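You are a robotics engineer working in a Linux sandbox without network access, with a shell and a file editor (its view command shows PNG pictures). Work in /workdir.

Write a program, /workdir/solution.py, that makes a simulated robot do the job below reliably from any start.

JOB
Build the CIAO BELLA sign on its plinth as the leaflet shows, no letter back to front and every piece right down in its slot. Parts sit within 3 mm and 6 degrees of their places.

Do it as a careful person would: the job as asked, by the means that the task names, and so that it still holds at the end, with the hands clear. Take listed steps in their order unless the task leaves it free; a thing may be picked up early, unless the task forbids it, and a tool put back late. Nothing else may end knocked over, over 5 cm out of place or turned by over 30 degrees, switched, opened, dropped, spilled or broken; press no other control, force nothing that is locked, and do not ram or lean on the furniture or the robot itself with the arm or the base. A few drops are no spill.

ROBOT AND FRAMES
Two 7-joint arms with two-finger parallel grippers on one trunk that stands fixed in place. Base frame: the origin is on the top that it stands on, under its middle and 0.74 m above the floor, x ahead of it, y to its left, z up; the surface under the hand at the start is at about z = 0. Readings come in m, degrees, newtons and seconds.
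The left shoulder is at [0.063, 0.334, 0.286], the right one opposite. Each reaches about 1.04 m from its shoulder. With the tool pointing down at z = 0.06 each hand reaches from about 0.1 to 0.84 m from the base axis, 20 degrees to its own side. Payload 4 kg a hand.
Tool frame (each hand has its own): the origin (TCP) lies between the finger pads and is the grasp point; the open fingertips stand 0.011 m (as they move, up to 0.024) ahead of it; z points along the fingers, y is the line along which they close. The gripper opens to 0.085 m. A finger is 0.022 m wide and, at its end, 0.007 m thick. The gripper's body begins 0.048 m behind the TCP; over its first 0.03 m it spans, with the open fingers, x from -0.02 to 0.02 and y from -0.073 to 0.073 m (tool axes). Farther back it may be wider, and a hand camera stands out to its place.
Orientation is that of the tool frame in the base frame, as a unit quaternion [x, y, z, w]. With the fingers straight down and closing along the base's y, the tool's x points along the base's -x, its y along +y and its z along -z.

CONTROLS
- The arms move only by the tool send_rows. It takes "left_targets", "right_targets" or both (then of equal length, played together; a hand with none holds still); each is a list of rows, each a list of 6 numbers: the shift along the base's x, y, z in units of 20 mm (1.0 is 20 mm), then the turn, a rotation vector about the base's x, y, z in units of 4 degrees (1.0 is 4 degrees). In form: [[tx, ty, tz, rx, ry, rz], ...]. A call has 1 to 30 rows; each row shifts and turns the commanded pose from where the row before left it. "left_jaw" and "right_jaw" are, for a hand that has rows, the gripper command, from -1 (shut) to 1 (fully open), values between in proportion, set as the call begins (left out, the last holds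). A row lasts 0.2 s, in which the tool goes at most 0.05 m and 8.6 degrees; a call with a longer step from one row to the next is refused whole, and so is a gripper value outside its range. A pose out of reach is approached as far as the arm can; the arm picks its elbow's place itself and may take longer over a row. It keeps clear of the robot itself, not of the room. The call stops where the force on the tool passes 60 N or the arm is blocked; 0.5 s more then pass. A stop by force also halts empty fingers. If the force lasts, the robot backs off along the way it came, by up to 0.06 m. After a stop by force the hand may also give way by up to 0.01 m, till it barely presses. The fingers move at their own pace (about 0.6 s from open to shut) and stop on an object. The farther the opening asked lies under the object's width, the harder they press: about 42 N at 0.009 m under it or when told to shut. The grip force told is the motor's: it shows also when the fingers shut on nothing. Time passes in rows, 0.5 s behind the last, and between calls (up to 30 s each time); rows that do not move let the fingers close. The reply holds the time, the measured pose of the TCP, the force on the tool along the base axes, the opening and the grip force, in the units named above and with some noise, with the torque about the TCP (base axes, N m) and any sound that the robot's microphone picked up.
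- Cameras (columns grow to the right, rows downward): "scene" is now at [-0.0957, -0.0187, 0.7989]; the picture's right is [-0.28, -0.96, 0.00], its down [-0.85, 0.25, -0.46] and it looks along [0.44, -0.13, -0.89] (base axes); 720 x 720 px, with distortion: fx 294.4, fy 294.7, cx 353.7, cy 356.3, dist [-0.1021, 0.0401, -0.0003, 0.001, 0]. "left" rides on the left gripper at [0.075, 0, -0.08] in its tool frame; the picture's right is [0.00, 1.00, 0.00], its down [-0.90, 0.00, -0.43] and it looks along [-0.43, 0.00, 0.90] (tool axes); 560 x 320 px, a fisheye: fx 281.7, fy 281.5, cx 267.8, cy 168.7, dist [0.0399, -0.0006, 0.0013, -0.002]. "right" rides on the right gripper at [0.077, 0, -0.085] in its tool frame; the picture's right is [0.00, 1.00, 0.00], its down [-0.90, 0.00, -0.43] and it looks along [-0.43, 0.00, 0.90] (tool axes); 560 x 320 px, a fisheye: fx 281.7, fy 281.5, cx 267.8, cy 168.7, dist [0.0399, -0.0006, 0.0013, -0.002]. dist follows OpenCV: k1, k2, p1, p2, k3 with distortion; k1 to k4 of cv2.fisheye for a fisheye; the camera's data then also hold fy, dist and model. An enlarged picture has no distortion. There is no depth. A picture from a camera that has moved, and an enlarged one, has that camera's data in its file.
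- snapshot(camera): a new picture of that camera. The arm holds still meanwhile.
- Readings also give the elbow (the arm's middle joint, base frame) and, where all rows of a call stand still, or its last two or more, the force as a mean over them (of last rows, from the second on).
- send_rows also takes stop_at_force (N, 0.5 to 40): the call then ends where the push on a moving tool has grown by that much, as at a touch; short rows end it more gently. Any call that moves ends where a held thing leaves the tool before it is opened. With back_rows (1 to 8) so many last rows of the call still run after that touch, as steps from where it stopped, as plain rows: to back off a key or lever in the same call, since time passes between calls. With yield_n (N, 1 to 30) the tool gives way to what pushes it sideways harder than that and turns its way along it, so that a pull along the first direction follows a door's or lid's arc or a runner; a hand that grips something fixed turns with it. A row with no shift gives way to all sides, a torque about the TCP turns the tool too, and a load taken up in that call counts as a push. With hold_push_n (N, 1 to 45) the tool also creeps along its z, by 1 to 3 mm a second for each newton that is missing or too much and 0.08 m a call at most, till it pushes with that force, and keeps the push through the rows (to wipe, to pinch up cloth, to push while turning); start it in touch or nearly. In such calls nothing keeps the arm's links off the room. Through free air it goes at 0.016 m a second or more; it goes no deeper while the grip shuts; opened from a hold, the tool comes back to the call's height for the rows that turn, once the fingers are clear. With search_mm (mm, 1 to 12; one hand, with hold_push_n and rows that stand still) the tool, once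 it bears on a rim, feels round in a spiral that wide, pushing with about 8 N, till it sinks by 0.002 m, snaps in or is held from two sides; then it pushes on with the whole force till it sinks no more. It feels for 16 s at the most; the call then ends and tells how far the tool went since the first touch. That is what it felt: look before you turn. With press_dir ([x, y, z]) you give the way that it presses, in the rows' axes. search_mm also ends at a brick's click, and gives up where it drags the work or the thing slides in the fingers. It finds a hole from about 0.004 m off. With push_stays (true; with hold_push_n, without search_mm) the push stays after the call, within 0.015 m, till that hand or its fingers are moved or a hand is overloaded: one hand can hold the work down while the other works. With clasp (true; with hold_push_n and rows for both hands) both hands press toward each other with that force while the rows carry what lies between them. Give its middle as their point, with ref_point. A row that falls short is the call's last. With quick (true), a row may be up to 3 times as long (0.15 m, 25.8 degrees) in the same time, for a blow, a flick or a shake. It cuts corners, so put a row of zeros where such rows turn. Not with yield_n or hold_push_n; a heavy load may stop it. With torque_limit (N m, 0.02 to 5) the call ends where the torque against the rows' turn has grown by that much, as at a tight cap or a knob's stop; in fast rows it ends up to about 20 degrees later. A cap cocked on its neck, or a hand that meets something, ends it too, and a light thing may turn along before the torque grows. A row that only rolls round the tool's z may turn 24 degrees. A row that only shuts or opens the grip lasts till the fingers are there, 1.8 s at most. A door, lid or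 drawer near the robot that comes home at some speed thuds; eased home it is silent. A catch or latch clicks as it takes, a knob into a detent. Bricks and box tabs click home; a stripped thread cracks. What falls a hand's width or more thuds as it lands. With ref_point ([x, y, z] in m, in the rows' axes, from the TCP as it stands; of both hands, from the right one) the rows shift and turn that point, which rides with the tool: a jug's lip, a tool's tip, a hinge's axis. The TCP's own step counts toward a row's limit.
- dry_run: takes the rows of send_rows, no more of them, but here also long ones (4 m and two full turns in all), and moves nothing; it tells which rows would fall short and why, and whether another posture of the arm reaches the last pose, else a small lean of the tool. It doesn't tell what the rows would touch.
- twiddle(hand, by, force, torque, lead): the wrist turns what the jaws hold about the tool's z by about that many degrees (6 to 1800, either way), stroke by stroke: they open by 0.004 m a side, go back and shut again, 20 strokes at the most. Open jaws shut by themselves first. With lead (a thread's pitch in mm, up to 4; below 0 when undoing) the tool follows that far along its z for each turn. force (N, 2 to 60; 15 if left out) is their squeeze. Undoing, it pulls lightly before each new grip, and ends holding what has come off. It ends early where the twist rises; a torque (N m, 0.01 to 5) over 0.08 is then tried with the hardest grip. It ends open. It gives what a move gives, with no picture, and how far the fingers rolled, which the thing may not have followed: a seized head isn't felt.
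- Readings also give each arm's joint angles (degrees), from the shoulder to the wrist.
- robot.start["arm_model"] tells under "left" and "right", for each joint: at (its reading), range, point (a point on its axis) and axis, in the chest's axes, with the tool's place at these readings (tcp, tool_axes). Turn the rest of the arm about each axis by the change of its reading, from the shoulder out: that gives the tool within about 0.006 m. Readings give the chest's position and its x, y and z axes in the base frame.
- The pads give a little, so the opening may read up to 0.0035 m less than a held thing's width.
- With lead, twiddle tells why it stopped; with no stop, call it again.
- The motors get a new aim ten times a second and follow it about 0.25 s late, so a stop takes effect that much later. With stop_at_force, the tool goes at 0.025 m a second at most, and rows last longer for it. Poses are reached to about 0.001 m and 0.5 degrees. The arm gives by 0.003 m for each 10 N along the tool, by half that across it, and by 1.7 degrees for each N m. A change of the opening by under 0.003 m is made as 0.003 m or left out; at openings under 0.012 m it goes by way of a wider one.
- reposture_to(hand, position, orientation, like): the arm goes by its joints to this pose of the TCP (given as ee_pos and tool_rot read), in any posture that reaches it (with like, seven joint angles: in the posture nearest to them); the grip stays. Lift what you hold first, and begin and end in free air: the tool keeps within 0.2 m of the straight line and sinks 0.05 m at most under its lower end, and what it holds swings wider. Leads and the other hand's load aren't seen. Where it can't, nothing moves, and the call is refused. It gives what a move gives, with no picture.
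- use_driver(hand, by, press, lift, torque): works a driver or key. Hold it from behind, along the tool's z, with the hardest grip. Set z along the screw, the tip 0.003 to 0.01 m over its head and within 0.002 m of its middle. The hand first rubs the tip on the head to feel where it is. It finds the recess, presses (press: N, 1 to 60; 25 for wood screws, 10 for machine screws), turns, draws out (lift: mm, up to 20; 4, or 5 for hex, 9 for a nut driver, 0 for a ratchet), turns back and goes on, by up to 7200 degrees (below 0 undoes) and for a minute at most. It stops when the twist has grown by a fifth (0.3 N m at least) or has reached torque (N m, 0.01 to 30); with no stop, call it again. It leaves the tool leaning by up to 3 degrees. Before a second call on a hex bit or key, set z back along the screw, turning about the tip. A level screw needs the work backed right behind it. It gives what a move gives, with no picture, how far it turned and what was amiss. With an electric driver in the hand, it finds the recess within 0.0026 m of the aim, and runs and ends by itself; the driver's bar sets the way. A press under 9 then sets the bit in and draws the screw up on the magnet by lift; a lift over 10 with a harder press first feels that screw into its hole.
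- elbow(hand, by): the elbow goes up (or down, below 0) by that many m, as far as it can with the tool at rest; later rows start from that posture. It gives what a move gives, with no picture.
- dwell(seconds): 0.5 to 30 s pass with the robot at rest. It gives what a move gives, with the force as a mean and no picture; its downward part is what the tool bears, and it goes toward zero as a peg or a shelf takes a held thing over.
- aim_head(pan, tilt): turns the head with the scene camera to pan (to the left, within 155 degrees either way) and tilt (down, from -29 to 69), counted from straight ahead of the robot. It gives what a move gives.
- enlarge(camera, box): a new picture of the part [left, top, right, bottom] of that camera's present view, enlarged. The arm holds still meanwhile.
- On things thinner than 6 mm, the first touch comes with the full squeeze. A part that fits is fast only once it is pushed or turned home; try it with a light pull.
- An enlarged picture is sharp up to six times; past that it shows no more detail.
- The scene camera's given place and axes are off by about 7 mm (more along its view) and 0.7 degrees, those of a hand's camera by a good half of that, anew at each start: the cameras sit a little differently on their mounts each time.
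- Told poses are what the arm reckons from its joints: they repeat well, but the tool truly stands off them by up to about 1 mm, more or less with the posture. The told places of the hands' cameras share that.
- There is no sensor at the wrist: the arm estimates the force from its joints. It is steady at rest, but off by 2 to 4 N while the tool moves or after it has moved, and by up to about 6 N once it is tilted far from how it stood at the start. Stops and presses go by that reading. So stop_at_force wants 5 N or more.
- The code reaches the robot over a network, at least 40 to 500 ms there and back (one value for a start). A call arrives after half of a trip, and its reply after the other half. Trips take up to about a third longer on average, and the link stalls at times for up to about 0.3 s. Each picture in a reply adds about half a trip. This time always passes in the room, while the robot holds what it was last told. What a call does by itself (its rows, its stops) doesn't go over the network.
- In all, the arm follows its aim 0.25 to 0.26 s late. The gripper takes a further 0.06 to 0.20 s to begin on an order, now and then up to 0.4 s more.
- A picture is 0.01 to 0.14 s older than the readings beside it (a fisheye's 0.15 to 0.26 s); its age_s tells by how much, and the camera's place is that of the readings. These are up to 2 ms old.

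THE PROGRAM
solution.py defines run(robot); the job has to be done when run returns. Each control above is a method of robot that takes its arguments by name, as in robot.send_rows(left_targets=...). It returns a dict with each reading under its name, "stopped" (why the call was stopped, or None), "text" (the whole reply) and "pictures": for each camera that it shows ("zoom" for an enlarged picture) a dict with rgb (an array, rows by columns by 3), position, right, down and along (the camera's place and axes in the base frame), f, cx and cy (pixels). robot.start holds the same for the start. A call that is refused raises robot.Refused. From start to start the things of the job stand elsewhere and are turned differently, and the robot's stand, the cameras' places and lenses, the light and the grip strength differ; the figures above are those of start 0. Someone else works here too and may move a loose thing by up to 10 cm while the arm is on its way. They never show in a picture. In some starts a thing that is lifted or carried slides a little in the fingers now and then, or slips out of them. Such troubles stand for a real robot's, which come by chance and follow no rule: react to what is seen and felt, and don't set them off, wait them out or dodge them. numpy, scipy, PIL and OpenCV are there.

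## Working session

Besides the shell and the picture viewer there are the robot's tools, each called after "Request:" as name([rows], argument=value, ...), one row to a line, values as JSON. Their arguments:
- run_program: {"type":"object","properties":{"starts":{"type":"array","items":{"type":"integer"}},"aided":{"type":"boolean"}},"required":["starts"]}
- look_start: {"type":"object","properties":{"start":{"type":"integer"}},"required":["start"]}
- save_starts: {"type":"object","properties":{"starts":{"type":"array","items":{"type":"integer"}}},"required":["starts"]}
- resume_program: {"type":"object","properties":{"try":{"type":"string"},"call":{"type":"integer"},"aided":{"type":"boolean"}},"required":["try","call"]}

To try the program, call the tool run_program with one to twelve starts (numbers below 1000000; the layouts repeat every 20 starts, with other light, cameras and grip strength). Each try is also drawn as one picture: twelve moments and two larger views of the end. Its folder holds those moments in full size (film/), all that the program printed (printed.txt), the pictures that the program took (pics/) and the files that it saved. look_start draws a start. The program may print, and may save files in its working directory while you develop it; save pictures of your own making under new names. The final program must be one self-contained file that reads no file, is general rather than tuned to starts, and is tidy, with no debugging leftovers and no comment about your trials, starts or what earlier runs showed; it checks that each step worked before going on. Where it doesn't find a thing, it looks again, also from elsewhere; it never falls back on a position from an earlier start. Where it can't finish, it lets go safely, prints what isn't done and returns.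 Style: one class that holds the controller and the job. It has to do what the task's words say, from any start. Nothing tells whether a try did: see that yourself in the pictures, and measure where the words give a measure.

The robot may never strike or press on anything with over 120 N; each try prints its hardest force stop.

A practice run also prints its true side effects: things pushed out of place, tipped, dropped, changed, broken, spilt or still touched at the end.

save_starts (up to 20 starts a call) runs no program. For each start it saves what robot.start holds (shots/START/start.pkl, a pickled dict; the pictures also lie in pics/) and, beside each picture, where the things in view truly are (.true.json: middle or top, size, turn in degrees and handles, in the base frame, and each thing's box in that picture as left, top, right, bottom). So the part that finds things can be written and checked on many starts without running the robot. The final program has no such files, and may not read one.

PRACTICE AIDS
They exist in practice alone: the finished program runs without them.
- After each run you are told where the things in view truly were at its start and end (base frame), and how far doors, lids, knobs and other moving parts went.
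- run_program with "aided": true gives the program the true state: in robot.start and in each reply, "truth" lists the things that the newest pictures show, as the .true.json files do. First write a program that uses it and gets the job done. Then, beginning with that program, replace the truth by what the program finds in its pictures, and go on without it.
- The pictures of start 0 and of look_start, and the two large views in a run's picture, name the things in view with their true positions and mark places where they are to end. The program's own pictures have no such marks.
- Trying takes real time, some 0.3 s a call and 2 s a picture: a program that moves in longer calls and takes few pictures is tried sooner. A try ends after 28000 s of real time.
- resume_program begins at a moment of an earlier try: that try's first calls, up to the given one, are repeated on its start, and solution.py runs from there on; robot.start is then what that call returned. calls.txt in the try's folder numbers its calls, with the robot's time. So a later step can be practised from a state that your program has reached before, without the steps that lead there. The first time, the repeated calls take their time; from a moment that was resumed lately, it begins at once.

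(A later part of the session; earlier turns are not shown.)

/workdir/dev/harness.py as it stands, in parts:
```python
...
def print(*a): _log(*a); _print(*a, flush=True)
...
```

Request:
run_program(starts=[312,313,314,315,316,317,318,319,1344,2766,5014,7776])

```text
start 312: the program ran to its end; ended at 838 s after 410 calls; force stops 0; side effects: none; picture: runs/029_start312/film.png
truly, at the start (base frame, m): pink b letter middle [0.193, -0.295, 0.046], turned -78.0 degrees; pink e letter middle [0.323, 0.311, 0.046], turned 94.0 degrees; pink l letter middle [0.252, -0.213, 0.046], turned -78.0 degrees; pink l letter middle [0.394, 0.383, 0.046], turned 94.0 degrees; pink a letter middle [0.281, -0.346, 0.046], turned -78.0 degrees; wooden lemon middle [0.248, -0.449, 0.009], turned -162.0 degrees; blue c letter middle [0.398, 0.315, 0.046], turned 94.0 degrees; blue i letter middle [0.179, -0.229, 0.046], turned -78.0 degrees; blue a letter middle [0.315, 0.446, 0.046], turned -86.0 degrees; blue o letter middle [0.319, 0.379, 0.046], turned -86.0 degrees; wooden lemon middle [0.211, 0.391, 0.036], turned 98.0 degrees; stepped sign plinth middle [0.308, 0.04, 0.046], turned -90.0 degrees; slotted letter holder middle [0.357, 0.381, 0.011], turned -86.0 degrees; leaflet middle [0.579, 0.136, 0.133], turned -97.0 degrees; slotted letter holder middle [0.23, -0.287, 0.011], turned -78.0 degrees
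truly, at the end (base frame, m): pink b letter middle [0.275, 0.156, 0.05], turned -90.0 degrees; pink e letter middle [0.275, 0.098, 0.05], turned -90.0 degrees; pink l letter middle [0.275, -0.018, 0.05], turned -90.0 degrees; pink l letter middle [0.275, 0.04, 0.05], turned -90.0 degrees; pink a letter middle [0.275, -0.076, 0.05], turned -90.0 degrees; wooden lemon middle [0.337, 0.185, 0.112], turned 91.0 degrees; blue c letter middle [0.337, 0.127, 0.116], turned -90.0 degrees; blue i letter middle [0.337, 0.069, 0.116], turned -90.0 degrees; blue a letter middle [0.337, 0.011, 0.116], turned -90.0 degrees; blue o letter middle [0.337, -0.047, 0.116], turned -90.0 degrees; wooden lemon middle [0.337, -0.105, 0.112], turned -90.0 degrees; square green bottle middle [0.264, -0.835, 0.05], turned -70.0 degrees; square yellow bottle middle [0.369, -0.835, 0.05], turned -82.0 degrees; slotted letter holder middle [0.356, 0.381, 0.011], turned -87.0 degrees; square blue bottle middle [0.264, -0.925, 0.05], turned -102.0 degrees
The sign is built.

start 313: the program ran to its end; ended at 657 s after 345 calls; force stops 0; side effects: none; picture: runs/029_start313/film.png
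truly, at the start (base frame, m): pink b letter middle [0.227, -0.258, 0.046], turned -83.0 degrees; pink e letter middle [0.243, 0.397, 0.046], turned 86.0 degrees; pink l letter middle [0.293, -0.181, 0.046], turned -83.0 degrees; pink l letter middle [0.323, 0.459, 0.046], turned 86.0 degrees; pink a letter middle [0.31, -0.316, 0.046], turned -83.0 degrees; wooden lemon middle [0.161, -0.008, 0.036], turned -117.0 degrees; blue c letter middle [0.318, 0.392, 0.046], turned 86.0 degrees; blue i letter middle [0.218, -0.191, 0.046], turned -83.0 degrees; blue a letter middle [0.253, 0.533, 0.046], turned -94.0 degrees; blue o letter middle [0.248, 0.465, 0.046], turned -94.0 degrees; wooden lemon middle [0.416, 0.521, 0.036], turned 169.0 degrees; leaflet middle [0.536, -0.039, 0.133], turned -81.0 degrees; stepped sign plinth middle [0.308, 0.09, 0.046], turned -90.0 degrees; slotted letter holder middle [0.286, 0.462, 0.011], turned -94.0 degrees
truly, at the end (base frame, m): pink b letter middle [0.275, 0.206, 0.05], turned -89.0 degrees; pink e letter middle [0.275, 0.148, 0.05], turned -90.0 degrees; pink l letter middle [0.275, 0.09, 0.05], turned -90.0 degrees; pink l letter middle [0.275, 0.032, 0.05], turned -90.0 degrees; pink a letter middle [0.275, -0.026, 0.05], turned -90.0 degrees; wooden lemon middle [0.337, -0.055, 0.112], turned 90.0 degrees; blue c letter middle [0.337, 0.177, 0.116], turned -89.0 degrees; blue i letter middle [0.337, 0.119, 0.116], turned -90.0 degrees; blue a letter middle [0.337, 0.061, 0.116], turned -91.0 degrees; blue o letter middle [0.337, 0.003, 0.116], turned -90.0 degrees; wooden lemon middle [0.337, 0.235, 0.112], turned -90.0 degrees; square green bottle middle [0.264, -0.785, 0.05], turned -70.0 degrees; slotted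 letter holder middle [0.286, 0.462, 0.011], turned -94.0 degrees; square yellow bottle middle [0.369, -0.785, 0.05], turned -82.0 degrees; square blue bottle middle [0.264, -0.875, 0.05], turned -102.0 degrees; square pink bottle middle [0.369, -0.875, 0.05], turned -87.0 degrees
The sign is built.

start 314: the program ran to its end; ended at 1000 s after 543 calls; force stops 0; side effects: none; picture: runs/029_start314/film.png
truly, at the start (base frame, m): pink b letter middle [0.22, -0.431, 0.046], turned -85.0 degrees; pink e letter middle [0.159, 0.198, 0.046], turned 83.0 degrees; pink l letter middle [0.289, -0.357, 0.046], turned -85.0 degrees; pink l letter middle [0.242, 0.256, 0.046], turned 83.0 degrees; pink a letter middle [0.301, -0.493, 0.046], turned -85.0 degrees; wooden lemon middle [0.145, -0.456, 0.036], turned 46.0 degrees; blue c letter middle [0.234, 0.189, 0.046], turned 83.0 degrees; blue i letter middle [0.214, -0.364, 0.046], turned -85.0 degrees; blue a letter middle [0.176, 0.333, 0.046], turned -97.0 degrees; blue o letter middle [0.168, 0.265, 0.046], turned -97.0 degrees; wooden lemon middle [0.387, 0.143, 0.036], turned 77.0 degrees; leaflet middle [0.552, -0.07, 0.133], turned -97.0 degrees; stepped sign plinth middle [0.258, -0.11, 0.046], turned -90.0 degrees; slotted letter holder middle [0.257, -0.428, 0.011], turned -85.0 degrees
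truly, at the end (base frame, m): pink b letter middle [0.225, 0.006, 0.05], turned -90.0 degrees; pink e letter middle [0.225, -0.052, 0.05], turned -90.0 degrees; pink l letter middle [0.225, -0.168, 0.05], turned -89.0 degrees; pink l letter middle [0.225, -0.11, 0.05], turned -90.0 degrees; pink a letter middle [0.225, -0.226, 0.05], turned -90.0 degrees; wooden lemon middle [0.287, -0.255, 0.112], turned -89.0 degrees; blue c letter middle [0.287, -0.023, 0.116], turned -90.0 degrees; blue i letter middle [0.287, -0.081, 0.116], turned -90.0 degrees; blue a letter middle [0.287, -0.139, 0.116], turned -90.0 degrees; blue o letter middle [0.287, -0.197, 0.116], turned -90.0 degrees; wooden lemon middle [0.287, 0.035, 0.112], turned 90.0 degrees; slotted letter holder middle [0.257, -0.428, 0.011], turned -85.0 degrees
Setback: the pink E slipped out of the fingers.
Setback: the pink E slipped out of the fingers.
Setback: the pink E slipped out of the fingers.
The sign is built.

start 315: the program ran to its end; ended at 833 s after 375 calls; force stops 0; side effects: none; picture: runs/029_start315/film.png
truly, at the start (base frame, m): pink b letter middle [0.235, -0.326, 0.046], turned -98.0 degrees; pink e letter middle [0.203, 0.348, 0.046], turned 83.0 degrees; pink l letter middle [0.319, -0.27, 0.046], turned -98.0 degrees; pink l letter middle [0.285, 0.407, 0.046], turned 83.0 degrees; pink a letter middle [0.3, -0.404, 0.046], turned -98.0 degrees; wooden lemon middle [0.438, -0.273, 0.036], turned -23.0 degrees; blue c letter middle [0.277, 0.339, 0.046], turned 83.0 degrees; blue i letter middle [0.245, -0.259, 0.046], turned -98.0 degrees; blue a letter middle [0.219, 0.483, 0.046], turned -97.0 degrees; blue o letter middle [0.211, 0.416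, 0.046], turned -97.0 degrees; wooden lemon middle [0.434, 0.405, 0.036], turned -42.0 degrees; leaflet middle [0.574, 0.105, 0.133], turned -82.0 degrees; stepped sign plinth middle [0.308, 0.04, 0.046], turned -90.0 degrees; slotted letter holder middle [0.273, -0.332, 0.011], turned -98.0 degrees; slotted letter holder middle [0.248, 0.411, 0.011], turned -97.0 degrees
truly, at the end (base frame, m): pink b letter middle [0.275, 0.156, 0.05], turned -90.0 degrees; pink e letter middle [0.275, 0.098, 0.05], turned -90.0 degrees; pink l letter middle [0.275, 0.04, 0.05], turned -90.0 degrees; pink l letter middle [0.275, -0.018, 0.05], turned -90.0 degrees; pink a letter middle [0.275, -0.076, 0.05], turned -90.0 degrees; wooden lemon middle [0.337, -0.105, 0.112], turned 89.0 degrees; blue c letter middle [0.337, 0.127, 0.116], turned -90.0 degrees; blue i letter middle [0.337, 0.069, 0.116], turned -90.0 degrees; blue a letter middle [0.337, 0.011, 0.116], turned -90.0 degrees; blue o letter middle [0.337, -0.047, 0.116], turned -90.0 degrees; wooden lemon middle [0.337, 0.185, 0.112], turned 90.0 degrees; square green bottle middle [0.264, -0.835, 0.05], turned -70.0 degrees; slotted letter holder middle [0.248, 0.411, 0.011], turned -97.0 degrees; square yellow bottle middle [0.369, -0.835, 0.05], turned -82.0 degrees; square blue bottle middle [0.264, -0.925, 0.05], turned -102.0 degrees
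The sign is built.

start 316: the program ran to its end; ended at 930 s after 360 calls; force stops 0; side effects: none; picture: runs/029_start316/film.png
truly, at the start (base frame, m): pink b letter middle [0.241, -0.137, 0.046], turned -81.0 degrees; pink e letter middle [0.175, 0.505, 0.046], turned 114.0 degrees; pink l letter middle [0.304, -0.058, 0.046], turned -81.0 degrees; pink l letter middle [0.216, 0.598, 0.046], turned 114.0 degrees; pink a letter middle [0.326, -0.192, 0.046], turned -81.0 degrees; wooden lemon middle [0.416, -0.042, 0.036], turned 84.0 degrees; blue c letter middle [0.244, 0.536, 0.046], turned 114.0 degrees; blue i letter middle [0.23, -0.07, 0.046], turned -81.0 degrees; blue a letter middle [0.119, 0.629, 0.046], turned -66.0 degrees; blue o letter middle [0.147, 0.567, 0.046], turned -66.0 degrees; wooden lemon middle [0.336, 0.6, 0.036], turned 151.0 degrees; leaflet middle [0.502, 0.237, 0.133], turned -91.0 degrees; stepped sign plinth middle [0.308, 0.24, 0.046], turned -90.0 degrees; slotted letter holder middle [0.182, 0.583, 0.011], turned -66.0 degrees; slotted letter holder middle [0.278, -0.131, 0.011], turned -81.0 degrees
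truly, at the end (base frame, m): pink b letter middle [0.275, 0.356, 0.05], turned -90.0 degrees; pink e letter middle [0.275, 0.298, 0.05], turned -90.0 degrees; pink l letter middle [0.275, 0.24, 0.05], turned -90.0 degrees; pink l letter middle [0.275, 0.182, 0.05], turned -90.0 degrees; pink a letter middle [0.275, 0.124, 0.05], turned -90.0 degrees; wooden lemon middle [0.337, 0.095, 0.112], turned -90.0 degrees; blue c letter middle [0.337, 0.327, 0.116], turned -90.0 degrees; blue i letter middle [0.337, 0.269, 0.116], turned -90.0 degrees; blue a letter middle [0.337, 0.211, 0.116], turned -90.0 degrees; blue o letter middle [0.337, 0.153, 0.116], turned -90.0 degrees; wooden lemon middle [0.337, 0.385, 0.112], turned -90.0 degrees; square green bottle middle [0.264, -0.635, 0.05], turned -70.0 degrees; square blue bottle middle [0.264, -0.725, 0.05], turned -102.0 degrees; slotted letter holder middle [0.182, 0.583, 0.011], turned -66.0 degrees; square yellow bottle middle [0.369, -0.635, 0.05], turned -82.0 degrees; square pink bottle middle [0.369, -0.725, 0.05], turned -87.0 degrees
The sign is built.

start 317: the program ran to its end; ended at 664 s after 347 calls; force stops 0; side effects: none; picture: runs/029_start317/film.png
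truly, at the start (base frame, m): pink b letter middle [0.231, -0.329, 0.046], turned -98.0 degrees; pink e letter middle [0.229, 0.314, 0.046], turned 74.0 degrees; pink l letter middle [0.315, -0.272, 0.046], turned -98.0 degrees; pink l letter middle [0.32, 0.358, 0.046], turned 74.0 degrees; pink a letter middle [0.296, -0.407, 0.046], turned -98.0 degrees; wooden lemon middle [0.062, -0.147, 0.036], turned -26.0 degrees; blue c letter middle [0.301, 0.293, 0.046], turned 74.0 degrees; blue i letter middle [0.241, -0.261, 0.046], turned -98.0 degrees; blue a letter middle [0.266, 0.444, 0.046], turned -106.0 degrees; blue o letter middle [0.247, 0.379, 0.046], turned -106.0 degrees; wooden lemon middle [0.397, 0.067, 0.036], turned 91.0 degrees; leaflet middle [0.561, 0.075, 0.133], turned -96.0 degrees; stepped sign plinth middle [0.258, -0.01, 0.046], turned -90.0 degrees; slotted letter holder middle [0.268, -0.334, 0.011], turned -98.0 degrees; slotted letter holder middle [0.283, 0.369, 0.011], turned -106.0 degrees
truly, at the end (base frame, m): pink b letter middle [0.225, 0.106, 0.05], turned -90.0 degrees; pink e letter middle [0.225, 0.048, 0.05], turned -90.0 degrees; pink l letter middle [0.225, -0.01, 0.05], turned -89.0 degrees; pink l letter middle [0.225, -0.068, 0.05], turned -90.0 degrees; pink a letter middle [0.225, -0.126, 0.05], turned -90.0 degrees; wooden lemon middle [0.287, -0.155, 0.112], turned 90.0 degrees; blue c letter middle [0.287, 0.077, 0.116], turned -91.0 degrees; blue i letter middle [0.287, 0.019, 0.116], turned -90.0 degrees; blue a letter middle [0.287, -0.039, 0.116], turned -90.0 degrees; blue o letter middle [0.287, -0.097, 0.116], turned -90.0 degrees; wooden lemon middle [0.287, 0.135, 0.112], turned -90.0 degrees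; square green bottle middle [0.214, -0.885, 0.05], turned -70.0 degrees; slotted letter holder middle [0.284, 0.369, 0.011], turned -106.0 degrees; square yellow bottle middle [0.319, -0.885, 0.05], turned -82.0 degrees; slotted letter holder middle [0.268, -0.334, 0.011], turned -98.0 degrees
The sign is built.

start 318: the program ran to its end; ended at 725 s after 364 calls; force stops 0; side effects: none; picture: runs/029_start318/film.png
truly, at the start (base frame, m): pink b letter middle [0.217, -0.302, 0.046], turned -84.0 degrees; pink e letter middle [0.32, 0.295, 0.046], turned 79.0 degrees; pink l letter middle [0.285, -0.227, 0.046], turned -84.0 degrees; pink l letter middle [0.406, 0.348, 0.046], turned 79.0 degrees; pink a letter middle [0.298, -0.362, 0.046], turned -84.0 degrees; wooden lemon middle [0.428, -0.344, 0.036], turned 62.0 degrees; blue c letter middle [0.394, 0.281, 0.046], turned 79.0 degrees; blue i letter middle [0.21, -0.234, 0.046], turned -84.0 degrees; blue a letter middle [0.345, 0.429, 0.046], turned -101.0 degrees; blue o letter middle [0.333, 0.362, 0.046], turned -101.0 degrees; wooden lemon middle [0.17, 0.368, 0.036], turned -163.0 degrees; leaflet middle [0.632, -0.031, 0.133], turned -89.0 degrees; stepped sign plinth middle [0.308, 0.04, 0.046], turned -90.0 degrees; slotted letter holder middle [0.254, -0.298, 0.011], turned -84.0 degrees; slotted letter holder middle [0.37, 0.355, 0.011], turned -101.0 degrees
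truly, at the end (base frame, m): pink b letter middle [0.275, 0.156, 0.05], turned -90.0 degrees; pink e letter middle [0.275, 0.098, 0.05], turned -90.0 degrees; pink l letter middle [0.275, -0.018, 0.05], turned -90.0 degrees; pink l letter middle [0.275, 0.04, 0.05], turned -91.0 degrees; pink a letter middle [0.275, -0.076, 0.05], turned -90.0 degrees; wooden lemon middle [0.337, 0.185, 0.112], turned 90.0 degrees; blue c letter middle [0.337, 0.127, 0.116], turned -90.0 degrees; blue i letter middle [0.337, 0.069, 0.116], turned -90.0 degrees; blue a letter middle [0.337, 0.011, 0.116], turned -90.0 degrees; blue o letter middle [0.337, -0.047, 0.116], turned -90.0 degrees; wooden lemon middle [0.337, -0.105, 0.112], turned 90.0 degrees; square green bottle middle [0.264, -0.835, 0.05], turned -70.0 degrees; square yellow bottle middle [0.369, -0.835, 0.05], turned -82.0 degrees; square blue bottle middle [0.264, -0.925, 0.05], turned -102.0 degrees
The sign is built.

start 319: the program ran to its end; ended at 603 s after 337 calls; force stops 0; side effects: none; picture: runs/029_start319/film.png
truly, at the start (base frame, m): pink b letter middle [0.289, -0.391, 0.046], turned -105.0 degrees; pink e letter middle [0.341, 0.224, 0.046], turned 72.0 degrees; pink l letter middle [0.379, -0.346, 0.046], turned -105.0 degrees; pink l letter middle [0.433, 0.267, 0.046], turned 72.0 degrees; pink a letter middle [0.343, -0.477, 0.046], turned -105.0 degrees; wooden lemon middle [0.183, -0.383, 0.036], turned 54.0 degrees; blue c letter middle [0.412, 0.202, 0.046], turned 72.0 degrees; blue i letter middle [0.307, -0.326, 0.046], turned -105.0 degrees; blue a letter middle [0.382, 0.354, 0.046], turned -108.0 degrees; blue o letter middle [0.361, 0.289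, 0.046], turned -108.0 degrees; wooden lemon middle [0.216, 0.265, 0.036], turned -17.0 degrees; leaflet middle [0.563, -0.138, 0.133], turned -81.0 degrees; stepped sign plinth middle [0.308, -0.06, 0.046], turned -90.0 degrees; slotted letter holder middle [0.325, -0.401, 0.011], turned -105.0 degrees; slotted letter holder middle [0.397, 0.278, 0.011], turned -108.0 degrees
truly, at the end (base frame, m): pink b letter middle [0.275, 0.056, 0.05], turned -90.0 degrees; pink e letter middle [0.275, -0.002, 0.05], turned -90.0 degrees; pink l letter middle [0.275, -0.061, 0.05], turned -90.0 degrees; pink l letter middle [0.275, -0.118, 0.05], turned -90.0 degrees; pink a letter middle [0.275, -0.177, 0.05], turned -89.0 degrees; wooden lemon middle [0.337, -0.205, 0.112], turned -90.0 degrees; blue c letter middle [0.337, 0.026, 0.116], turned -89.0 degrees; blue i letter middle [0.337, -0.031, 0.116], turned -90.0 degrees; blue a letter middle [0.337, -0.089, 0.116], turned -90.0 degrees; blue o letter middle [0.337, -0.147, 0.116], turned -90.0 degrees; wooden lemon middle [0.337, 0.085, 0.112], turned 90.0 degrees; slotted letter holder middle [0.325, -0.401, 0.011], turned -105.0 degrees
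The sign is built.

start 1344: the program ran to its end; ended at 883 s after 479 calls; force stops 0; side effects: none; picture: runs/029_start1344/film.png
truly, at the start (base frame, m): pink b letter middle [0.18, -0.373, 0.046], turned -94.0 degrees; pink e letter middle [0.151, 0.198, 0.046], turned 80.0 degrees; pink l letter middle [0.26, -0.311, 0.046], turned -94.0 degrees; pink l letter middle [0.237, 0.252, 0.046], turned 80.0 degrees; pink a letter middle [0.25, -0.446, 0.046], turned -94.0 degrees; wooden lemon middle [0.407, -0.526, 0.036], turned -102.0 degrees; blue c letter middle [0.224, 0.185, 0.046], turned 80.0 degrees; blue i letter middle [0.185, -0.305, 0.046], turned -94.0 degrees; blue a letter middle [0.175, 0.332, 0.046], turned -100.0 degrees; blue o letter middle [0.163, 0.265, 0.046], turned -100.0 degrees; wooden lemon middle [0.388, 0.354, 0.036], turned 156.0 degrees; leaflet middle [0.552, -0.043, 0.133], turned -99.0 degrees; slotted letter holder middle [0.217, -0.376, 0.011], turned -94.0 degrees; stepped sign plinth middle [0.258, -0.06, 0.046], turned -90.0 degrees
truly, at the end (base frame, m): pink b letter middle [0.225, 0.056, 0.05], turned -91.0 degrees; pink e letter middle [0.225, -0.002, 0.05], turned -90.0 degrees; pink l letter middle [0.225, -0.06, 0.05], turned -90.0 degrees; pink l letter middle [0.225, -0.118, 0.05], turned -90.0 degrees; pink a letter middle [0.225, -0.176, 0.05], turned -90.0 degrees; wooden lemon middle [0.287, -0.205, 0.112], turned 90.0 degrees; blue c letter middle [0.287, 0.027, 0.116], turned -90.0 degrees; blue i letter middle [0.287, -0.031, 0.116], turned -90.0 degrees; blue a letter middle [0.287, -0.089, 0.116], turned -90.0 degrees; blue o letter middle [0.287, -0.147, 0.116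], turned -90.0 degrees; wooden lemon middle [0.287, 0.085, 0.112], turned -90.0 degrees; slotted letter holder middle [0.217, -0.376, 0.011], turned -94.0 degrees; square green bottle middle [0.214, -0.935, 0.05], turned -70.0 degrees
The sign is built.

start 2766: the program ran to its end; ended at 720 s after 412 calls; force stops 0; side effects: none; picture: runs/029_start2766/film.png
truly, at the start (base frame, m): pink b letter middle [0.26, -0.571, 0.046], turned -74.0 degrees; pink e letter middle [0.275, 0.091, 0.046], turned 75.0 degrees; pink l letter middle [0.314, -0.485, 0.046], turned -74.0 degrees; pink l letter middle [0.365, 0.137, 0.046], turned 75.0 degrees; pink a letter middle [0.351, -0.616, 0.046], turned -74.0 degrees; wooden lemon middle [0.082, -0.421, 0.036], turned -169.0 degrees; blue c letter middle [0.347, 0.071, 0.046], turned 75.0 degrees; blue i letter middle [0.242, -0.505, 0.046], turned -74.0 degrees; blue a letter middle [0.311, 0.222, 0.046], turned -105.0 degrees; blue o letter middle [0.293, 0.156, 0.046], turned -105.0 degrees; wooden lemon middle [0.068, 0.175, 0.036], turned -20.0 degrees; leaflet middle [0.571, -0.157, 0.133], turned -85.0 degrees; stepped sign plinth middle [0.258, -0.21, 0.046], turned -90.0 degrees; slotted letter holder middle [0.296, -0.561, 0.011], turned -74.0 degrees; slotted letter holder middle [0.329, 0.147, 0.011], turned -105.0 degrees
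truly, at the end (base frame, m): pink b letter middle [0.225, -0.094, 0.05], turned -90.0 degrees; pink e letter middle [0.225, -0.152, 0.05], turned -90.0 degrees; pink l letter middle [0.225, -0.268, 0.05], turned -90.0 degrees; pink l letter middle [0.225, -0.21, 0.05], turned -90.0 degrees; pink a letter middle [0.225, -0.326, 0.05], turned -90.0 degrees; wooden lemon middle [0.287, -0.355, 0.112], turned 90.0 degrees; blue c letter middle [0.287, -0.123, 0.116], turned -90.0 degrees; blue i letter middle [0.287, -0.181, 0.116], turned -90.0 degrees; blue a letter middle [0.287, -0.239, 0.116], turned -90.0 degrees; blue o letter middle [0.287, -0.297, 0.116], turned -90.0 degrees; wooden lemon middle [0.287, -0.065, 0.112], turned 90.0 degrees; slotted letter holder middle [0.296, -0.561, 0.011], turned -74.0 degrees
The sign is built.

start 5014: the program ran to its end; ended at 854 s after 439 calls; force stops 0; side effects: none; picture: runs/029_start5014/film.png
truly, at the start (base frame, m): pink b letter middle [0.22, -0.431, 0.046], turned -85.0 degrees; pink e letter middle [0.159, 0.198, 0.046], turned 83.0 degrees; pink l letter middle [0.289, -0.357, 0.046], turned -85.0 degrees; pink l letter middle [0.242, 0.256, 0.046], turned 83.0 degrees; pink a letter middle [0.301, -0.493, 0.046], turned -85.0 degrees; wooden lemon middle [0.145, -0.456, 0.036], turned 46.0 degrees; blue c letter middle [0.234, 0.189, 0.046], turned 83.0 degrees; blue i letter middle [0.214, -0.364, 0.046], turned -85.0 degrees; blue a letter middle [0.176, 0.333, 0.046], turned -97.0 degrees; blue o letter middle [0.168, 0.265, 0.046], turned -97.0 degrees; wooden lemon middle [0.387, 0.143, 0.036], turned 77.0 degrees; leaflet middle [0.552, -0.07, 0.133], turned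 -97.0 degrees; slotted letter holder middle [0.257, -0.428, 0.011], turned -85.0 degrees; stepped sign plinth middle [0.258, -0.11, 0.046], turned -90.0 degrees
truly, at the end (base frame, m): pink b letter middle [0.225, 0.006, 0.05], turned -90.0 degrees; pink e letter middle [0.225, -0.052, 0.05], turned -89.0 degrees; pink l letter middle [0.225, -0.168, 0.05], turned -90.0 degrees; pink l letter middle [0.225, -0.11, 0.05], turned -90.0 degrees; pink a letter middle [0.225, -0.226, 0.05], turned -90.0 degrees; wooden lemon middle [0.287, -0.255, 0.112], turned -90.0 degrees; blue c letter middle [0.287, -0.023, 0.116], turned -90.0 degrees; blue i letter middle [0.287, -0.081, 0.116], turned -90.0 degrees; blue a letter middle [0.287, -0.139, 0.116], turned -90.0 degrees; blue o letter middle [0.287, -0.197, 0.116], turned -90.0 degrees; wooden lemon middle [0.287, 0.035, 0.112], turned -90.0 degrees; slotted letter holder middle [0.258, -0.428, 0.011], turned -85.0 degrees
The sign is built.

start 7776: the program ran to its end; ended at 683 s after 353 calls; force stops 0; side effects: none; picture: runs/029_start7776/film.png
truly, at the start (base frame, m): pink b letter middle [0.241, -0.137, 0.046], turned -81.0 degrees; pink e letter middle [0.175, 0.505, 0.046], turned 114.0 degrees; pink l letter middle [0.304, -0.058, 0.046], turned -81.0 degrees; pink l letter middle [0.216, 0.598, 0.046], turned 114.0 degrees; pink a letter middle [0.326, -0.192, 0.046], turned -81.0 degrees; wooden lemon middle [0.416, -0.042, 0.036], turned 84.0 degrees; blue c letter middle [0.244, 0.536, 0.046], turned 114.0 degrees; blue i letter middle [0.23, -0.07, 0.046], turned -81.0 degrees; blue a letter middle [0.119, 0.629, 0.046], turned -66.0 degrees; blue o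 letter middle [0.147, 0.567, 0.046], turned -66.0 degrees; wooden lemon middle [0.336, 0.6, 0.036], turned 151.0 degrees; leaflet middle [0.502, 0.237, 0.133], turned -91.0 degrees; slotted letter holder middle [0.182, 0.583, 0.011], turned -66.0 degrees; stepped sign plinth middle [0.308, 0.24, 0.046], turned -90.0 degrees; slotted letter holder middle [0.278, -0.131, 0.011], turned -81.0 degrees
truly, at the end (base frame, m): pink b letter middle [0.275, 0.356, 0.05], turned -90.0 degrees; pink e letter middle [0.275, 0.298, 0.05], turned -90.0 degrees; pink l letter middle [0.275, 0.24, 0.05], turned -90.0 degrees; pink l letter middle [0.275, 0.182, 0.05], turned -90.0 degrees; pink a letter middle [0.275, 0.124, 0.05], turned -90.0 degrees; wooden lemon middle [0.337, 0.095, 0.112], turned -90.0 degrees; blue c letter middle [0.337, 0.327, 0.116], turned -90.0 degrees; blue i letter middle [0.337, 0.269, 0.116], turned -90.0 degrees; blue a letter middle [0.337, 0.211, 0.116], turned -90.0 degrees; blue o letter middle [0.337, 0.153, 0.116], turned -90.0 degrees; wooden lemon middle [0.337, 0.385, 0.112], turned -90.0 degrees; square green bottle middle [0.264, -0.635, 0.05], turned -70.0 degrees; square blue bottle middle [0.264, -0.725, 0.05], turned -102.0 degrees; slotted letter holder middle [0.182, 0.583, 0.011], turned -66.0 degrees; square yellow bottle middle [0.369, -0.635, 0.05], turned -82.0 degrees; square pink bottle middle [0.369, -0.725, 0.05], turned -87.0 degrees
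The sign is built.
```

View /workdir/runs/029_start314/film.png

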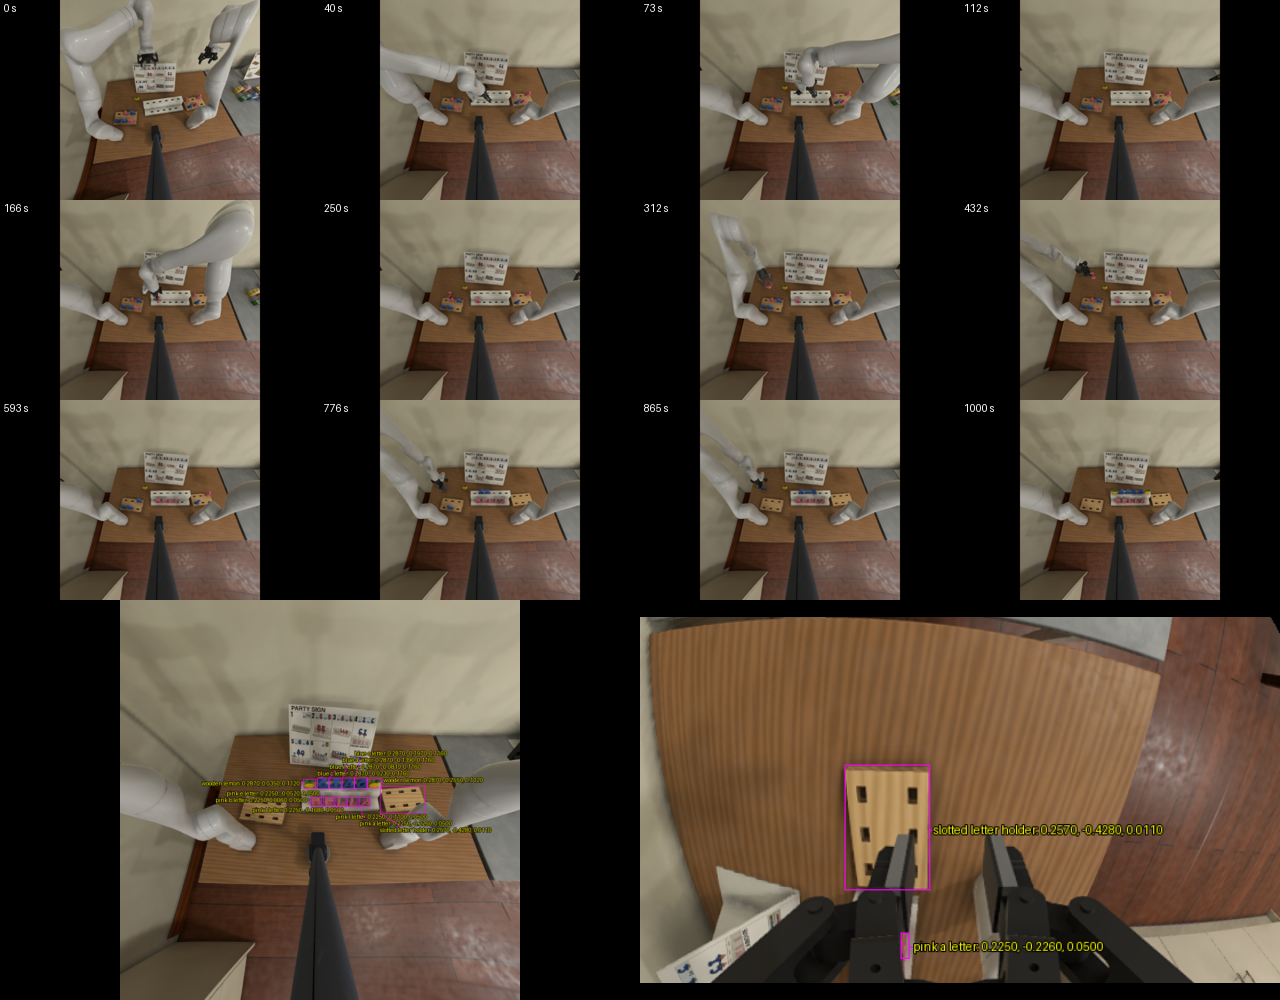

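```bash
cd /workdir && ls runs/029_start314/pics | grep png | wc -l && ls runs/029_start314/pics | grep png | tail -12 && sed -n 60,260p runs/029_start314/calls.txt | awk '{printf "%s:%s:%s ", $1,$2,$4}' && echo && sed -n '/^    def seat/,$p' solution.py | head -5; cat src/f_job.py
```

```text
163
557_zoom.png
559_zoom.png
560_zoom.png
569_zoom.png
570_zoom.png
574_zoom.png
582_zoom.png
583_zoom.png
585_zoom.png
586_zoom.png
595_zoom.png
596_zoom.png
60:115.4:dry_run 61:115.5:enlarge 62:116.6:send_rows 63:119.6:send_rows 64:121.2:send_rows 65:123.3:send_rows 66:123.5:dry_run 67:125.4:send_rows 68:125.5:enlarge 69:125.8:enlarge 70:127.8:send_rows 71:129.8:send_rows 72:129.9:enlarge 73:130.2:enlarge 74:132.1:send_rows 75:133.5:send_rows 76:133.8:dry_run 77:136.7:send_rows 78:136.9:enlarge 79:137.2:enlarge 80:142.6:dry_run 81:148.8:send_rows 82:148.9:dry_run 83:149.0:enlarge 84:150.1:send_rows 85:153.1:send_rows 86:154.7:send_rows 87:156.7:send_rows 88:157.2:dry_run 89:160.8:send_rows 90:163.1:reposture_to 91:163.2:enlarge 92:163.4:enlarge 93:165.7:send_rows 94:165.8:enlarge 95:166.0:enlarge 96:167.8:send_rows 97:169.9:send_rows 98:171.1:send_rows 99:172.9:send_rows 100:174.3:send_rows 101:174.6:dry_run 102:179.0:send_rows 103:183.9:reposture_to 104:184.0:enlarge 105:184.3:enlarge 106:191.7:dry_run 107:196.7:send_rows 108:199.0:elbow 109:199.1:dry_run 110:199.3:enlarge 111:200.3:send_rows 112:203.4:send_rows 113:204.8:send_rows 114:206.8:send_rows 115:207.0:dry_run 116:209.3:send_rows 117:210.7:send_rows 118:212.2:send_rows 119:212.4:dry_run 120:218.4:send_rows 121:225.2:reposture_to 122:225.3:enlarge 123:225.6:enlarge 124:228.2:enlarge 125:249.9:dry_run 126:255.3:send_rows 127:258.3:elbow 128:258.4:dry_run 129:258.5:enlarge 130:259.6:send_rows 131:262.6:send_rows 132:264.2:send_rows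 133:266.3:send_rows 134:266.6:dry_run 135:273.2:send_rows 136:274.2:send_rows 137:274.5:enlarge 138:274.7:enlarge 139:276.7:send_rows 140:279.1:send_rows 141:279.3:enlarge 142:279.5:enlarge 143:281.4:send_rows 144:283.0:send_rows 145:283.3:dry_run 146:289.1:send_rows 147:294.8:reposture_to 148:294.9:enlarge 149:295.2:enlarge 150:300.7:dry_run 151:303.9:send_rows 152:304.0:dry_run 153:304.1:enlarge 154:305.2:send_rows 155:308.3:send_rows 156:309.7:send_rows 157:311.7:send_rows 158:311.9:dry_run 159:315.8:send_rows 160:317.2:send_rows 161:318.8:send_rows 162:319.0:dry_run 163:322.4:send_rows 164:328.1:reposture_to 165:328.2:enlarge 166:328.5:enlarge 167:331.3:enlarge 168:337.6:dry_run 169:342.6:send_rows 170:342.7:dry_run 171:342.8:enlarge 172:343.9:send_rows 173:346.9:send_rows 174:348.6:send_rows 175:350.6:send_rows 176:350.8:dry_run 177:352.4:send_rows 178:352.5:enlarge 179:352.8:enlarge 180:354.7:send_rows 181:357.1:send_rows 182:357.2:enlarge 183:357.4:enlarge 184:359.3:send_rows 185:361.0:send_rows 186:361.2:dry_run 187:364.3:send_rows 188:366.8:reposture_to 189:366.9:enlarge 190:367.2:enlarge 191:372.9:dry_run 192:382.9:send_rows 193:383.1:dry_run 194:383.2:enlarge 195:384.2:send_rows 196:387.3:send_rows 197:388.7:send_rows 198:390.9:send_rows 199:391.1:dry_run 200:394.4:send_rows 201:396.0:send_rows 202:397.4:send_rows 203:397.7:dry_run 204:403.5:send_rows 205:406.5:reposture_to 206:406.6:enlarge 207:406.9:enlarge 208:410.4:enlarge 209:415.0:dry_run 210:417.6:send_rows 211:417.7:dry_run 212:417.8:enlarge 213:418.9:send_rows 214:422.0:send_rows 215:423.4:send_rows 216:425.5:send_rows 217:425.8:dry_run 218:432.0:send_rows 219:432.1:enlarge 220:432.4:enlarge 221:434.4:send_rows 222:436.4:send_rows 223:436.5:enlarge 224:436.7:enlarge 225:438.6:send_rows 226:440.2:send_rows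 227:440.4:dry_run 228:443.8:send_rows 229:443.9:enlarge 230:444.2:enlarge 231:448.8:dry_run 232:452.8:send_rows 233:452.9:dry_run 234:453.0:enlarge 235:454.9:send_rows 236:457.9:send_rows 237:459.5:send_rows 238:461.5:send_rows 239:462.0:dry_run 240:465.6:send_rows 241:467.8:reposture_to 242:467.9:enlarge 243:468.1:enlarge 244:470.4:send_rows 245:470.5:enlarge 246:470.8:enlarge 247:472.7:send_rows 248:474.8:send_rows 249:476.0:send_rows 250:477.9:send_rows 251:479.5:send_rows 252:479.7:dry_run 253:483.9:send_rows 254:488.9:reposture_to 255:489.1:enlarge 256:489.4:enlarge 257:494.3:dry_run 258:501.1:send_rows 259:502.3:send_rows 260:505.1:reposture_to 
    def seat(self, slot):
        return self.plinth.pose @ slot_pose(*slot)

    def seated(self):
        return [piece for piece in self.pieces if piece.slot]

    # Handling a piece.

    def sight_loose(self, hand, piece):
        """Measures a loose piece with a hand's camera, and makes sure that it is still there. A
        leaning one is also fitted to the pictures that it was found in."""
        view = self.look(hand, ball(middle_of(piece), 0.065))
        self.refit([view, *piece.views], piece, self.loose_guesses(piece), 0.1)
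        piece.views = []
        if piece.doubt > (LOST_DOUBT if lean(piece.pose) < 3 else SURE_DOUBT):
            self.forget(piece)
            self.scan(self.look(hand))
            self.lose(piece, "is not where it was")

    def sight_plinth(self, close, far, slot):
        """Measures where the plinth is from a hand over a slot. Returns whether it is about where
        it was; if not, it is sought anew."""
        plinth = self.plinth
        expect(plinth, estimate(squared(plinth.pose), error((3, 3, 0.7), (0.15, 0.15, 1)),
                                slot_pose(*slot)))
        self.fit([close], [plinth], [plinth], (6, 4, 3, 2))
        if self.shows_plinth(far) or self.agreement(close, plinth) > 0.75:
            return True
        self.find_plinth(self.overview())
        return False

    def sight_held(self, slot=None):
        """Measures how the held piece sits in the fingers, in which it may have slid, and over a
        slot also where the plinth is. Returns whether the plinth is where it was."""
        piece, hand = self.held, self.held.hand
        around = ball(middle_of(piece), 0.055)
        if slot:
            around = np.vstack([around, ball(self.seat(slot)[:3, 3], 0.06)])
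        close, far = views = [self.look(camera, around) for camera in (hand, "scene")]
        expect(far.error, estimate(IDENTITY, error(2, 0.1)))
        if slot and not self.sight_plinth(close, far, slot):
            return False
        self.refit(views, piece, slid_guesses(self.tool(hand), piece.grip))
        things = [piece, self.plinth] if slot else [piece]
        self.fit(views, things, things + [far.error], (2, 1.5, 1))
        piece.grip = inv(self.tool(hand)) @ piece.pose
        require(piece.doubt < LOST_DOUBT, f"the {piece.kind} sits amiss in the fingers")
        return True

    def approach(self, plan):
        """Brings a hand over its grasp. Returns whether it is there and can go down to it."""
        pose = plan.piece.pose @ plan.grasp.pose
        goal = self.posture(plan.hand, backed(pose, APPROACH))
        return (goal is not None and self.send(plan.hand, goal, plan.grasp.width + plan.spare)
                and self.in_reach(plan.hand, [pose]))

    def take(self, plan):
        """Grips a piece and lifts it."""
        hand, piece, grasp = plan.hand, plan.piece, plan.grasp
        self.sight_loose(hand, piece)
        low = piece.pose @ grasp.pose
        gap = self.clearance(hand, low, grasp.width + plan.spare, self.obstacles(hand, piece))
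        require(gap > gap_needed(grasp.width, plan.spare) - 0.002,
                f"there is no room for the fingers at the {piece.kind}")
        self.slide(hand, backed(low, APPROACH))
        if self.slide(hand, low, stop_at_force=10):
            self.lose(piece, "is out of the fingers' reach, for they met something")
        self.stay(hand, 0)
        if abs(self.opening(hand) - grasp.width + 0.001) > 0.004:
            self.lose(piece, "is not between the fingers as it should be")
        self.held, piece.hand, piece.grasp, piece.grip = piece, hand, grasp, inv(grasp.pose)
        lift = [backed(self.aim[hand], z * MM) for z in (3, 9, 18, 30, 50, 75, 96)]
        require(not self.follow(hand, lift), f"the {piece.kind} does not come along")

    def drag(self, plan):
        """Presses lightly on a piece with the shut fingers, and draws it along."""
        hand, piece, offset = plan.hand, plan.piece, (plan.pose - plan.piece.pose)[:3, 3]
        self.sight_loose(hand, piece)
        low = piece.pose @ plan.grasp.pose
        self.slide(hand, backed(low, APPROACH), opening=0)
        self.slide(hand, backed(low, 0.015), 0.015)
        if self.slide(hand, shift(z=-0.008) @ low, 0.004, stop_at_force=5):
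            self.slide(hand, shift(*offset) @ self.aim[hand], norm(offset) / 29, hold_push_n=5,
                       press_dir=[0, 0, -1])
        self.slide(hand, backed(self.aim[hand], APPROACH), 0.015)
        self.forget(piece)
        self.lost_at = middle_of(piece) + offset

    def carry(self, pose):
        """Takes the held piece to high over a pose."""
        piece = self.held
        goal = self.posture(piece.hand, backed(pose @ inv(piece.grip), ARRIVAL))
        require(goal is not None and self.travel(piece.hand, goal),
                f"there is no clear way for the {piece.kind}")

    def let_go(self, hand):
        """Opens the fingers a little and rises."""
        self.held = None
        self.stay(hand, self.opening(hand) + SPARE + 0.001)
        self.slide(hand, backed(self.aim[hand], APPROACH), 0.015)

    def line_up(self, slot, over):
        """Brings the held piece to just over its slot. Returns whether it is there, in line."""
        piece, hand = self.held, self.held.hand
        opening, obstacles = piece.grasp.width + SPARE, self.obstacles(hand, piece)
        for _ in range(3):
            require(self.clearance(hand, over(0), opening, obstacles) > -0.001,
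                    f"there is no room for the fingers at the {piece.kind}'s slot")
            high = over(max(self.aim[hand][2, 3] - over(0)[2, 3], HOVER))
            stopped = self.follow(hand, line(self.aim[hand], high) + line(high, over(HOVER), 0.02))
            require(not stopped, f"the {piece.kind} met something on its way down")
            if not self.sight_held(slot):
                return False
            distance, angle = apart(self.tool(hand), over(HOVER))
            if distance < 0.003 and angle < 2:
                break
        return not self.slide(hand, over(TAB + 0.003), 0.01)

    def push_home(self, over):
        """Lowers the held piece into its slot, feeling round for that if need be, and presses it
        down. Returns whether it sank as far as it should; if not, it is drawn out again."""
        hand = self.held.hand
        self.slide(hand, over(-0.002), 0.004, stop_at_force=6)
        for push in ({"hold_push_n": 10}, {"hold_push_n": 12, "search_mm": 3}):
            self.stay(hand, press_dir=[0, 0, -1], **push)
            if abs(self.tool(hand)[2, 3] - over(0)[2, 3]) < TAB / 3:
                return True
        self.slide(hand, shift(z=HOVER) @ self.aim[hand], 0.01)
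        return False

    def insert(self, plan):
        """Sets the held piece right down into its slot."""
        piece, slot = self.held, plan.slot
        seat = inv(self.plinth.pose) @ plan.pose

        def over(height):
            return shift(z=height) @ self.plinth.pose @ seat @ inv(piece.grip)

        for _ in range(3):
            self.carry(self.plinth.pose @ seat)
            if self.sight_held(slot) and self.line_up(slot, over) and self.push_home(over):
                piece.slot = slot
                self.carry_along()
                self.let_go(piece.hand)
                return
        raise RuntimeError(f"the {piece.kind} does not go into its slot")

    def set_down(self, plan):
        """Puts the held piece down on the table."""
        piece, hand = self.held, self.held.hand
        self.carry(plan.pose)
        self.sight_held()
        for _ in range(3):
            low = rested(piece.model, plan.pose) @ inv(piece.grip)
            if self.aim[hand][2, 3] > low[2, 3] + 0.03:
                self.follow(hand, line(self.aim[hand], backed(low, ARRIVAL))
                            + line(backed(low, ARRIVAL), backed(low, 0.025), 0.025))
            touched = self.slide(hand, shift(z=-0.005) @ low, 0.004, stop_at_force=7)
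            self.sight_held()
            if touched and moved(piece.pose, piece.model.hull)[:, 2].min() < 0.004:
                break
        piece.pose = rested(piece.model, frame(piece.pose[:3, 3], plan.pose[:3, :3]))
        self.let_go(hand)

    def carry_out(self, plan):
        if plan.grasp.width == 0:
            self.drag(plan)
        else:
            self.take(plan)
            (self.insert if plan.slot else self.set_down)(plan)

    def put_aside(self):
        """Stands the held piece on the table, or else puts it there as it is held."""
        piece = self.held
        self.slide(piece.hand, backed(self.aim[piece.hand], 0.03), 0.01)
        grasp = SimpleNamespace(pose=inv(piece.grip), width=piece.grasp.width)
        hold = [hold_with(piece.hand, grasp, piece.pose, 0)]
        plans = (self.parkings(piece, hold, [IDENTITY])
                 or self.parkings(piece, hold, [frame((0, 0, 0), piece.pose[:3, :3])]))
        require(plans, f"there is no free place for the {piece.kind}")
        self.set_down(min(plans, key=lambda plan: plan.cost))

    def lower_blindly(self):
        """Lowers the held piece onto whatever is under it."""
        piece, hand = self.held, self.held.hand
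        floor = rested(piece.model, piece.pose, -0.005) @ inv(piece.grip)
        self.slide(hand, floor, 0.005, stop_at_force=7)
        self.forget(piece)
        self.let_go(hand)

    def free_hands(self):
        """Puts down what is held, and takes the hands up out of tight places."""
        for way in (self.put_aside, self.lower_blindly):
            with suppress(*self.troubles):
                if self.held:
                    way()
        for hand in HANDS:
            with suppress(*self.troubles):
                if self.aim[hand][2, 3] < 0.18:
                    self.let_go(hand)

    # The job.

    def get_ready(self):
        """Clears the view, and learns the lie of the table and how the cameras sit."""
        for hand in HANDS:
            self.slide(hand, shift(z=max(0, 0.35 - self.aim[hand][2, 3])) @ self.aim[hand])
        for hand in HANDS:
            self.rest(hand)
        self.survey()
        self.calibrate()
        self.take_stock()
        self.seek(KINDS)
        for piece in self.pieces:
            in_unknown_holder = piece.colour != "yellow" and not self.support(middle_of(piece))
            if in_unknown_holder and len(self.holders) < 2:
                self.inspect(middle_of(piece)[None], (180, 90, -90, 0))

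    def move_piece(self, kind, slot):
        """Takes a piece of a kind into a slot, or a stage nearer to it. Of two, one that has
        fallen or stands on the plinth goes first, for it may be in the way."""
        def rank(plan):
            astray = lean(plan.piece.pose) > 10 or plan.piece.pose[2, 3] > STEPS["low"][2]
            return not astray, plan.cost

        self.seek([kind])
        if self.is_filled(slot):
            return
        require(self.loose(kind), f"the {kind} is not to be found")
        plans = sorted((plan for piece in self.loose(kind) for plan in self.plans(piece, slot)),
                       key=rank)
        for plan in plans or self.clearings(kind, slot):
            plan.grasp.cost += 1  # stays if this goes wrong, so that other grasps get their turn
            if self.approach(plan):
                self.carry_out(plan)
                plan.grasp.cost -= 1
                return
        for piece in self.loose(kind):
            piece.sure = False  # to be looked at afresh, from another side
        raise RuntimeError(f"no hand can get at the {kind}")

    def attempt(self, step, *arguments):
        """Does a step, and frees the hands if it goes wrong. Returns whether it went well."""
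        try:
            step(*arguments)
        except self.troubles as trouble:
            print(f"Setback: {trouble}.")
            self.free_hands()
            return False
        return True

    def succeeds(self, step):
        """Tries a step that looks over the table, if need be again with the head turned aside."""
        for pan in HEAD_PANS:
            self.turn_head(pan)
            if self.attempt(step):
                return True
        return False

    def build(self):
        """Works on the first empty slot in the leaflet's order, after a fresh look each time."""
        tries, ready = Counter(), self.succeeds(self.get_ready)
        while (checked := ready and self.succeeds(self.take_stock)):
            empty = [(kind, slot) for kind, slot in LEAFLET_ORDER if not self.is_filled(slot)]
            kind, slot = next((step for step in empty if tries[step] < PATIENCE), (None, None))
            if kind is None:
                break
            tries[kind, slot] += 1 if self.attempt(self.move_piece, kind, slot) else 2
        self.report(checked)

    def report(self, checked):
        undone = [] if checked else ["the last look at the sign"]
        undone += [f"the {kind} in slot {index + 1} of the {step} step"
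                   for kind, (step, index) in LEAFLET_ORDER if not self.is_filled((step, index))]
        print(f"Not done: {', '.join(undone)}." if undone else "The sign is built.")


def run(robot):
    SignBuilder(robot).build()
```

```bash
cd /workdir && python - <<'E'
import glob,cv2,numpy as np,os
rows=[]
ims=[]
for d in sorted(glob.glob('runs/028_start*')+glob.glob('runs/029_start*')):
    f=sorted(glob.glob(d+'/pics/*_zoom.png'),key=lambda p:int(os.path.basename(p).split('_')[0]))[-1]
    im=cv2.imread(f)
    im=cv2.resize(im,(330,330),interpolation=cv2.INTER_AREA)
    cv2.putText(im,d.split('start')[1],(5,22),0,0.7,(0,255,255),2)
    ims.append(im)
m=np.vstack([np.hstack(ims[i:i+6]) for i in range(0,24,6)])
cv2.imwrite('pics/ends.png',m); print(m.shape)
# leaflet + sign from one end picture
f=sorted(glob.glob('runs/029_start316/film/*'))[-1]
print(f,cv2.imread(f).shape)
E
ls pics | head -50
```

```text
(1320, 1980, 3)
runs/029_start316/film/11_930s.png (400, 640, 3)
a.png
b.png
b1.png
b2.png
b3.png
ends.png
m.png
```

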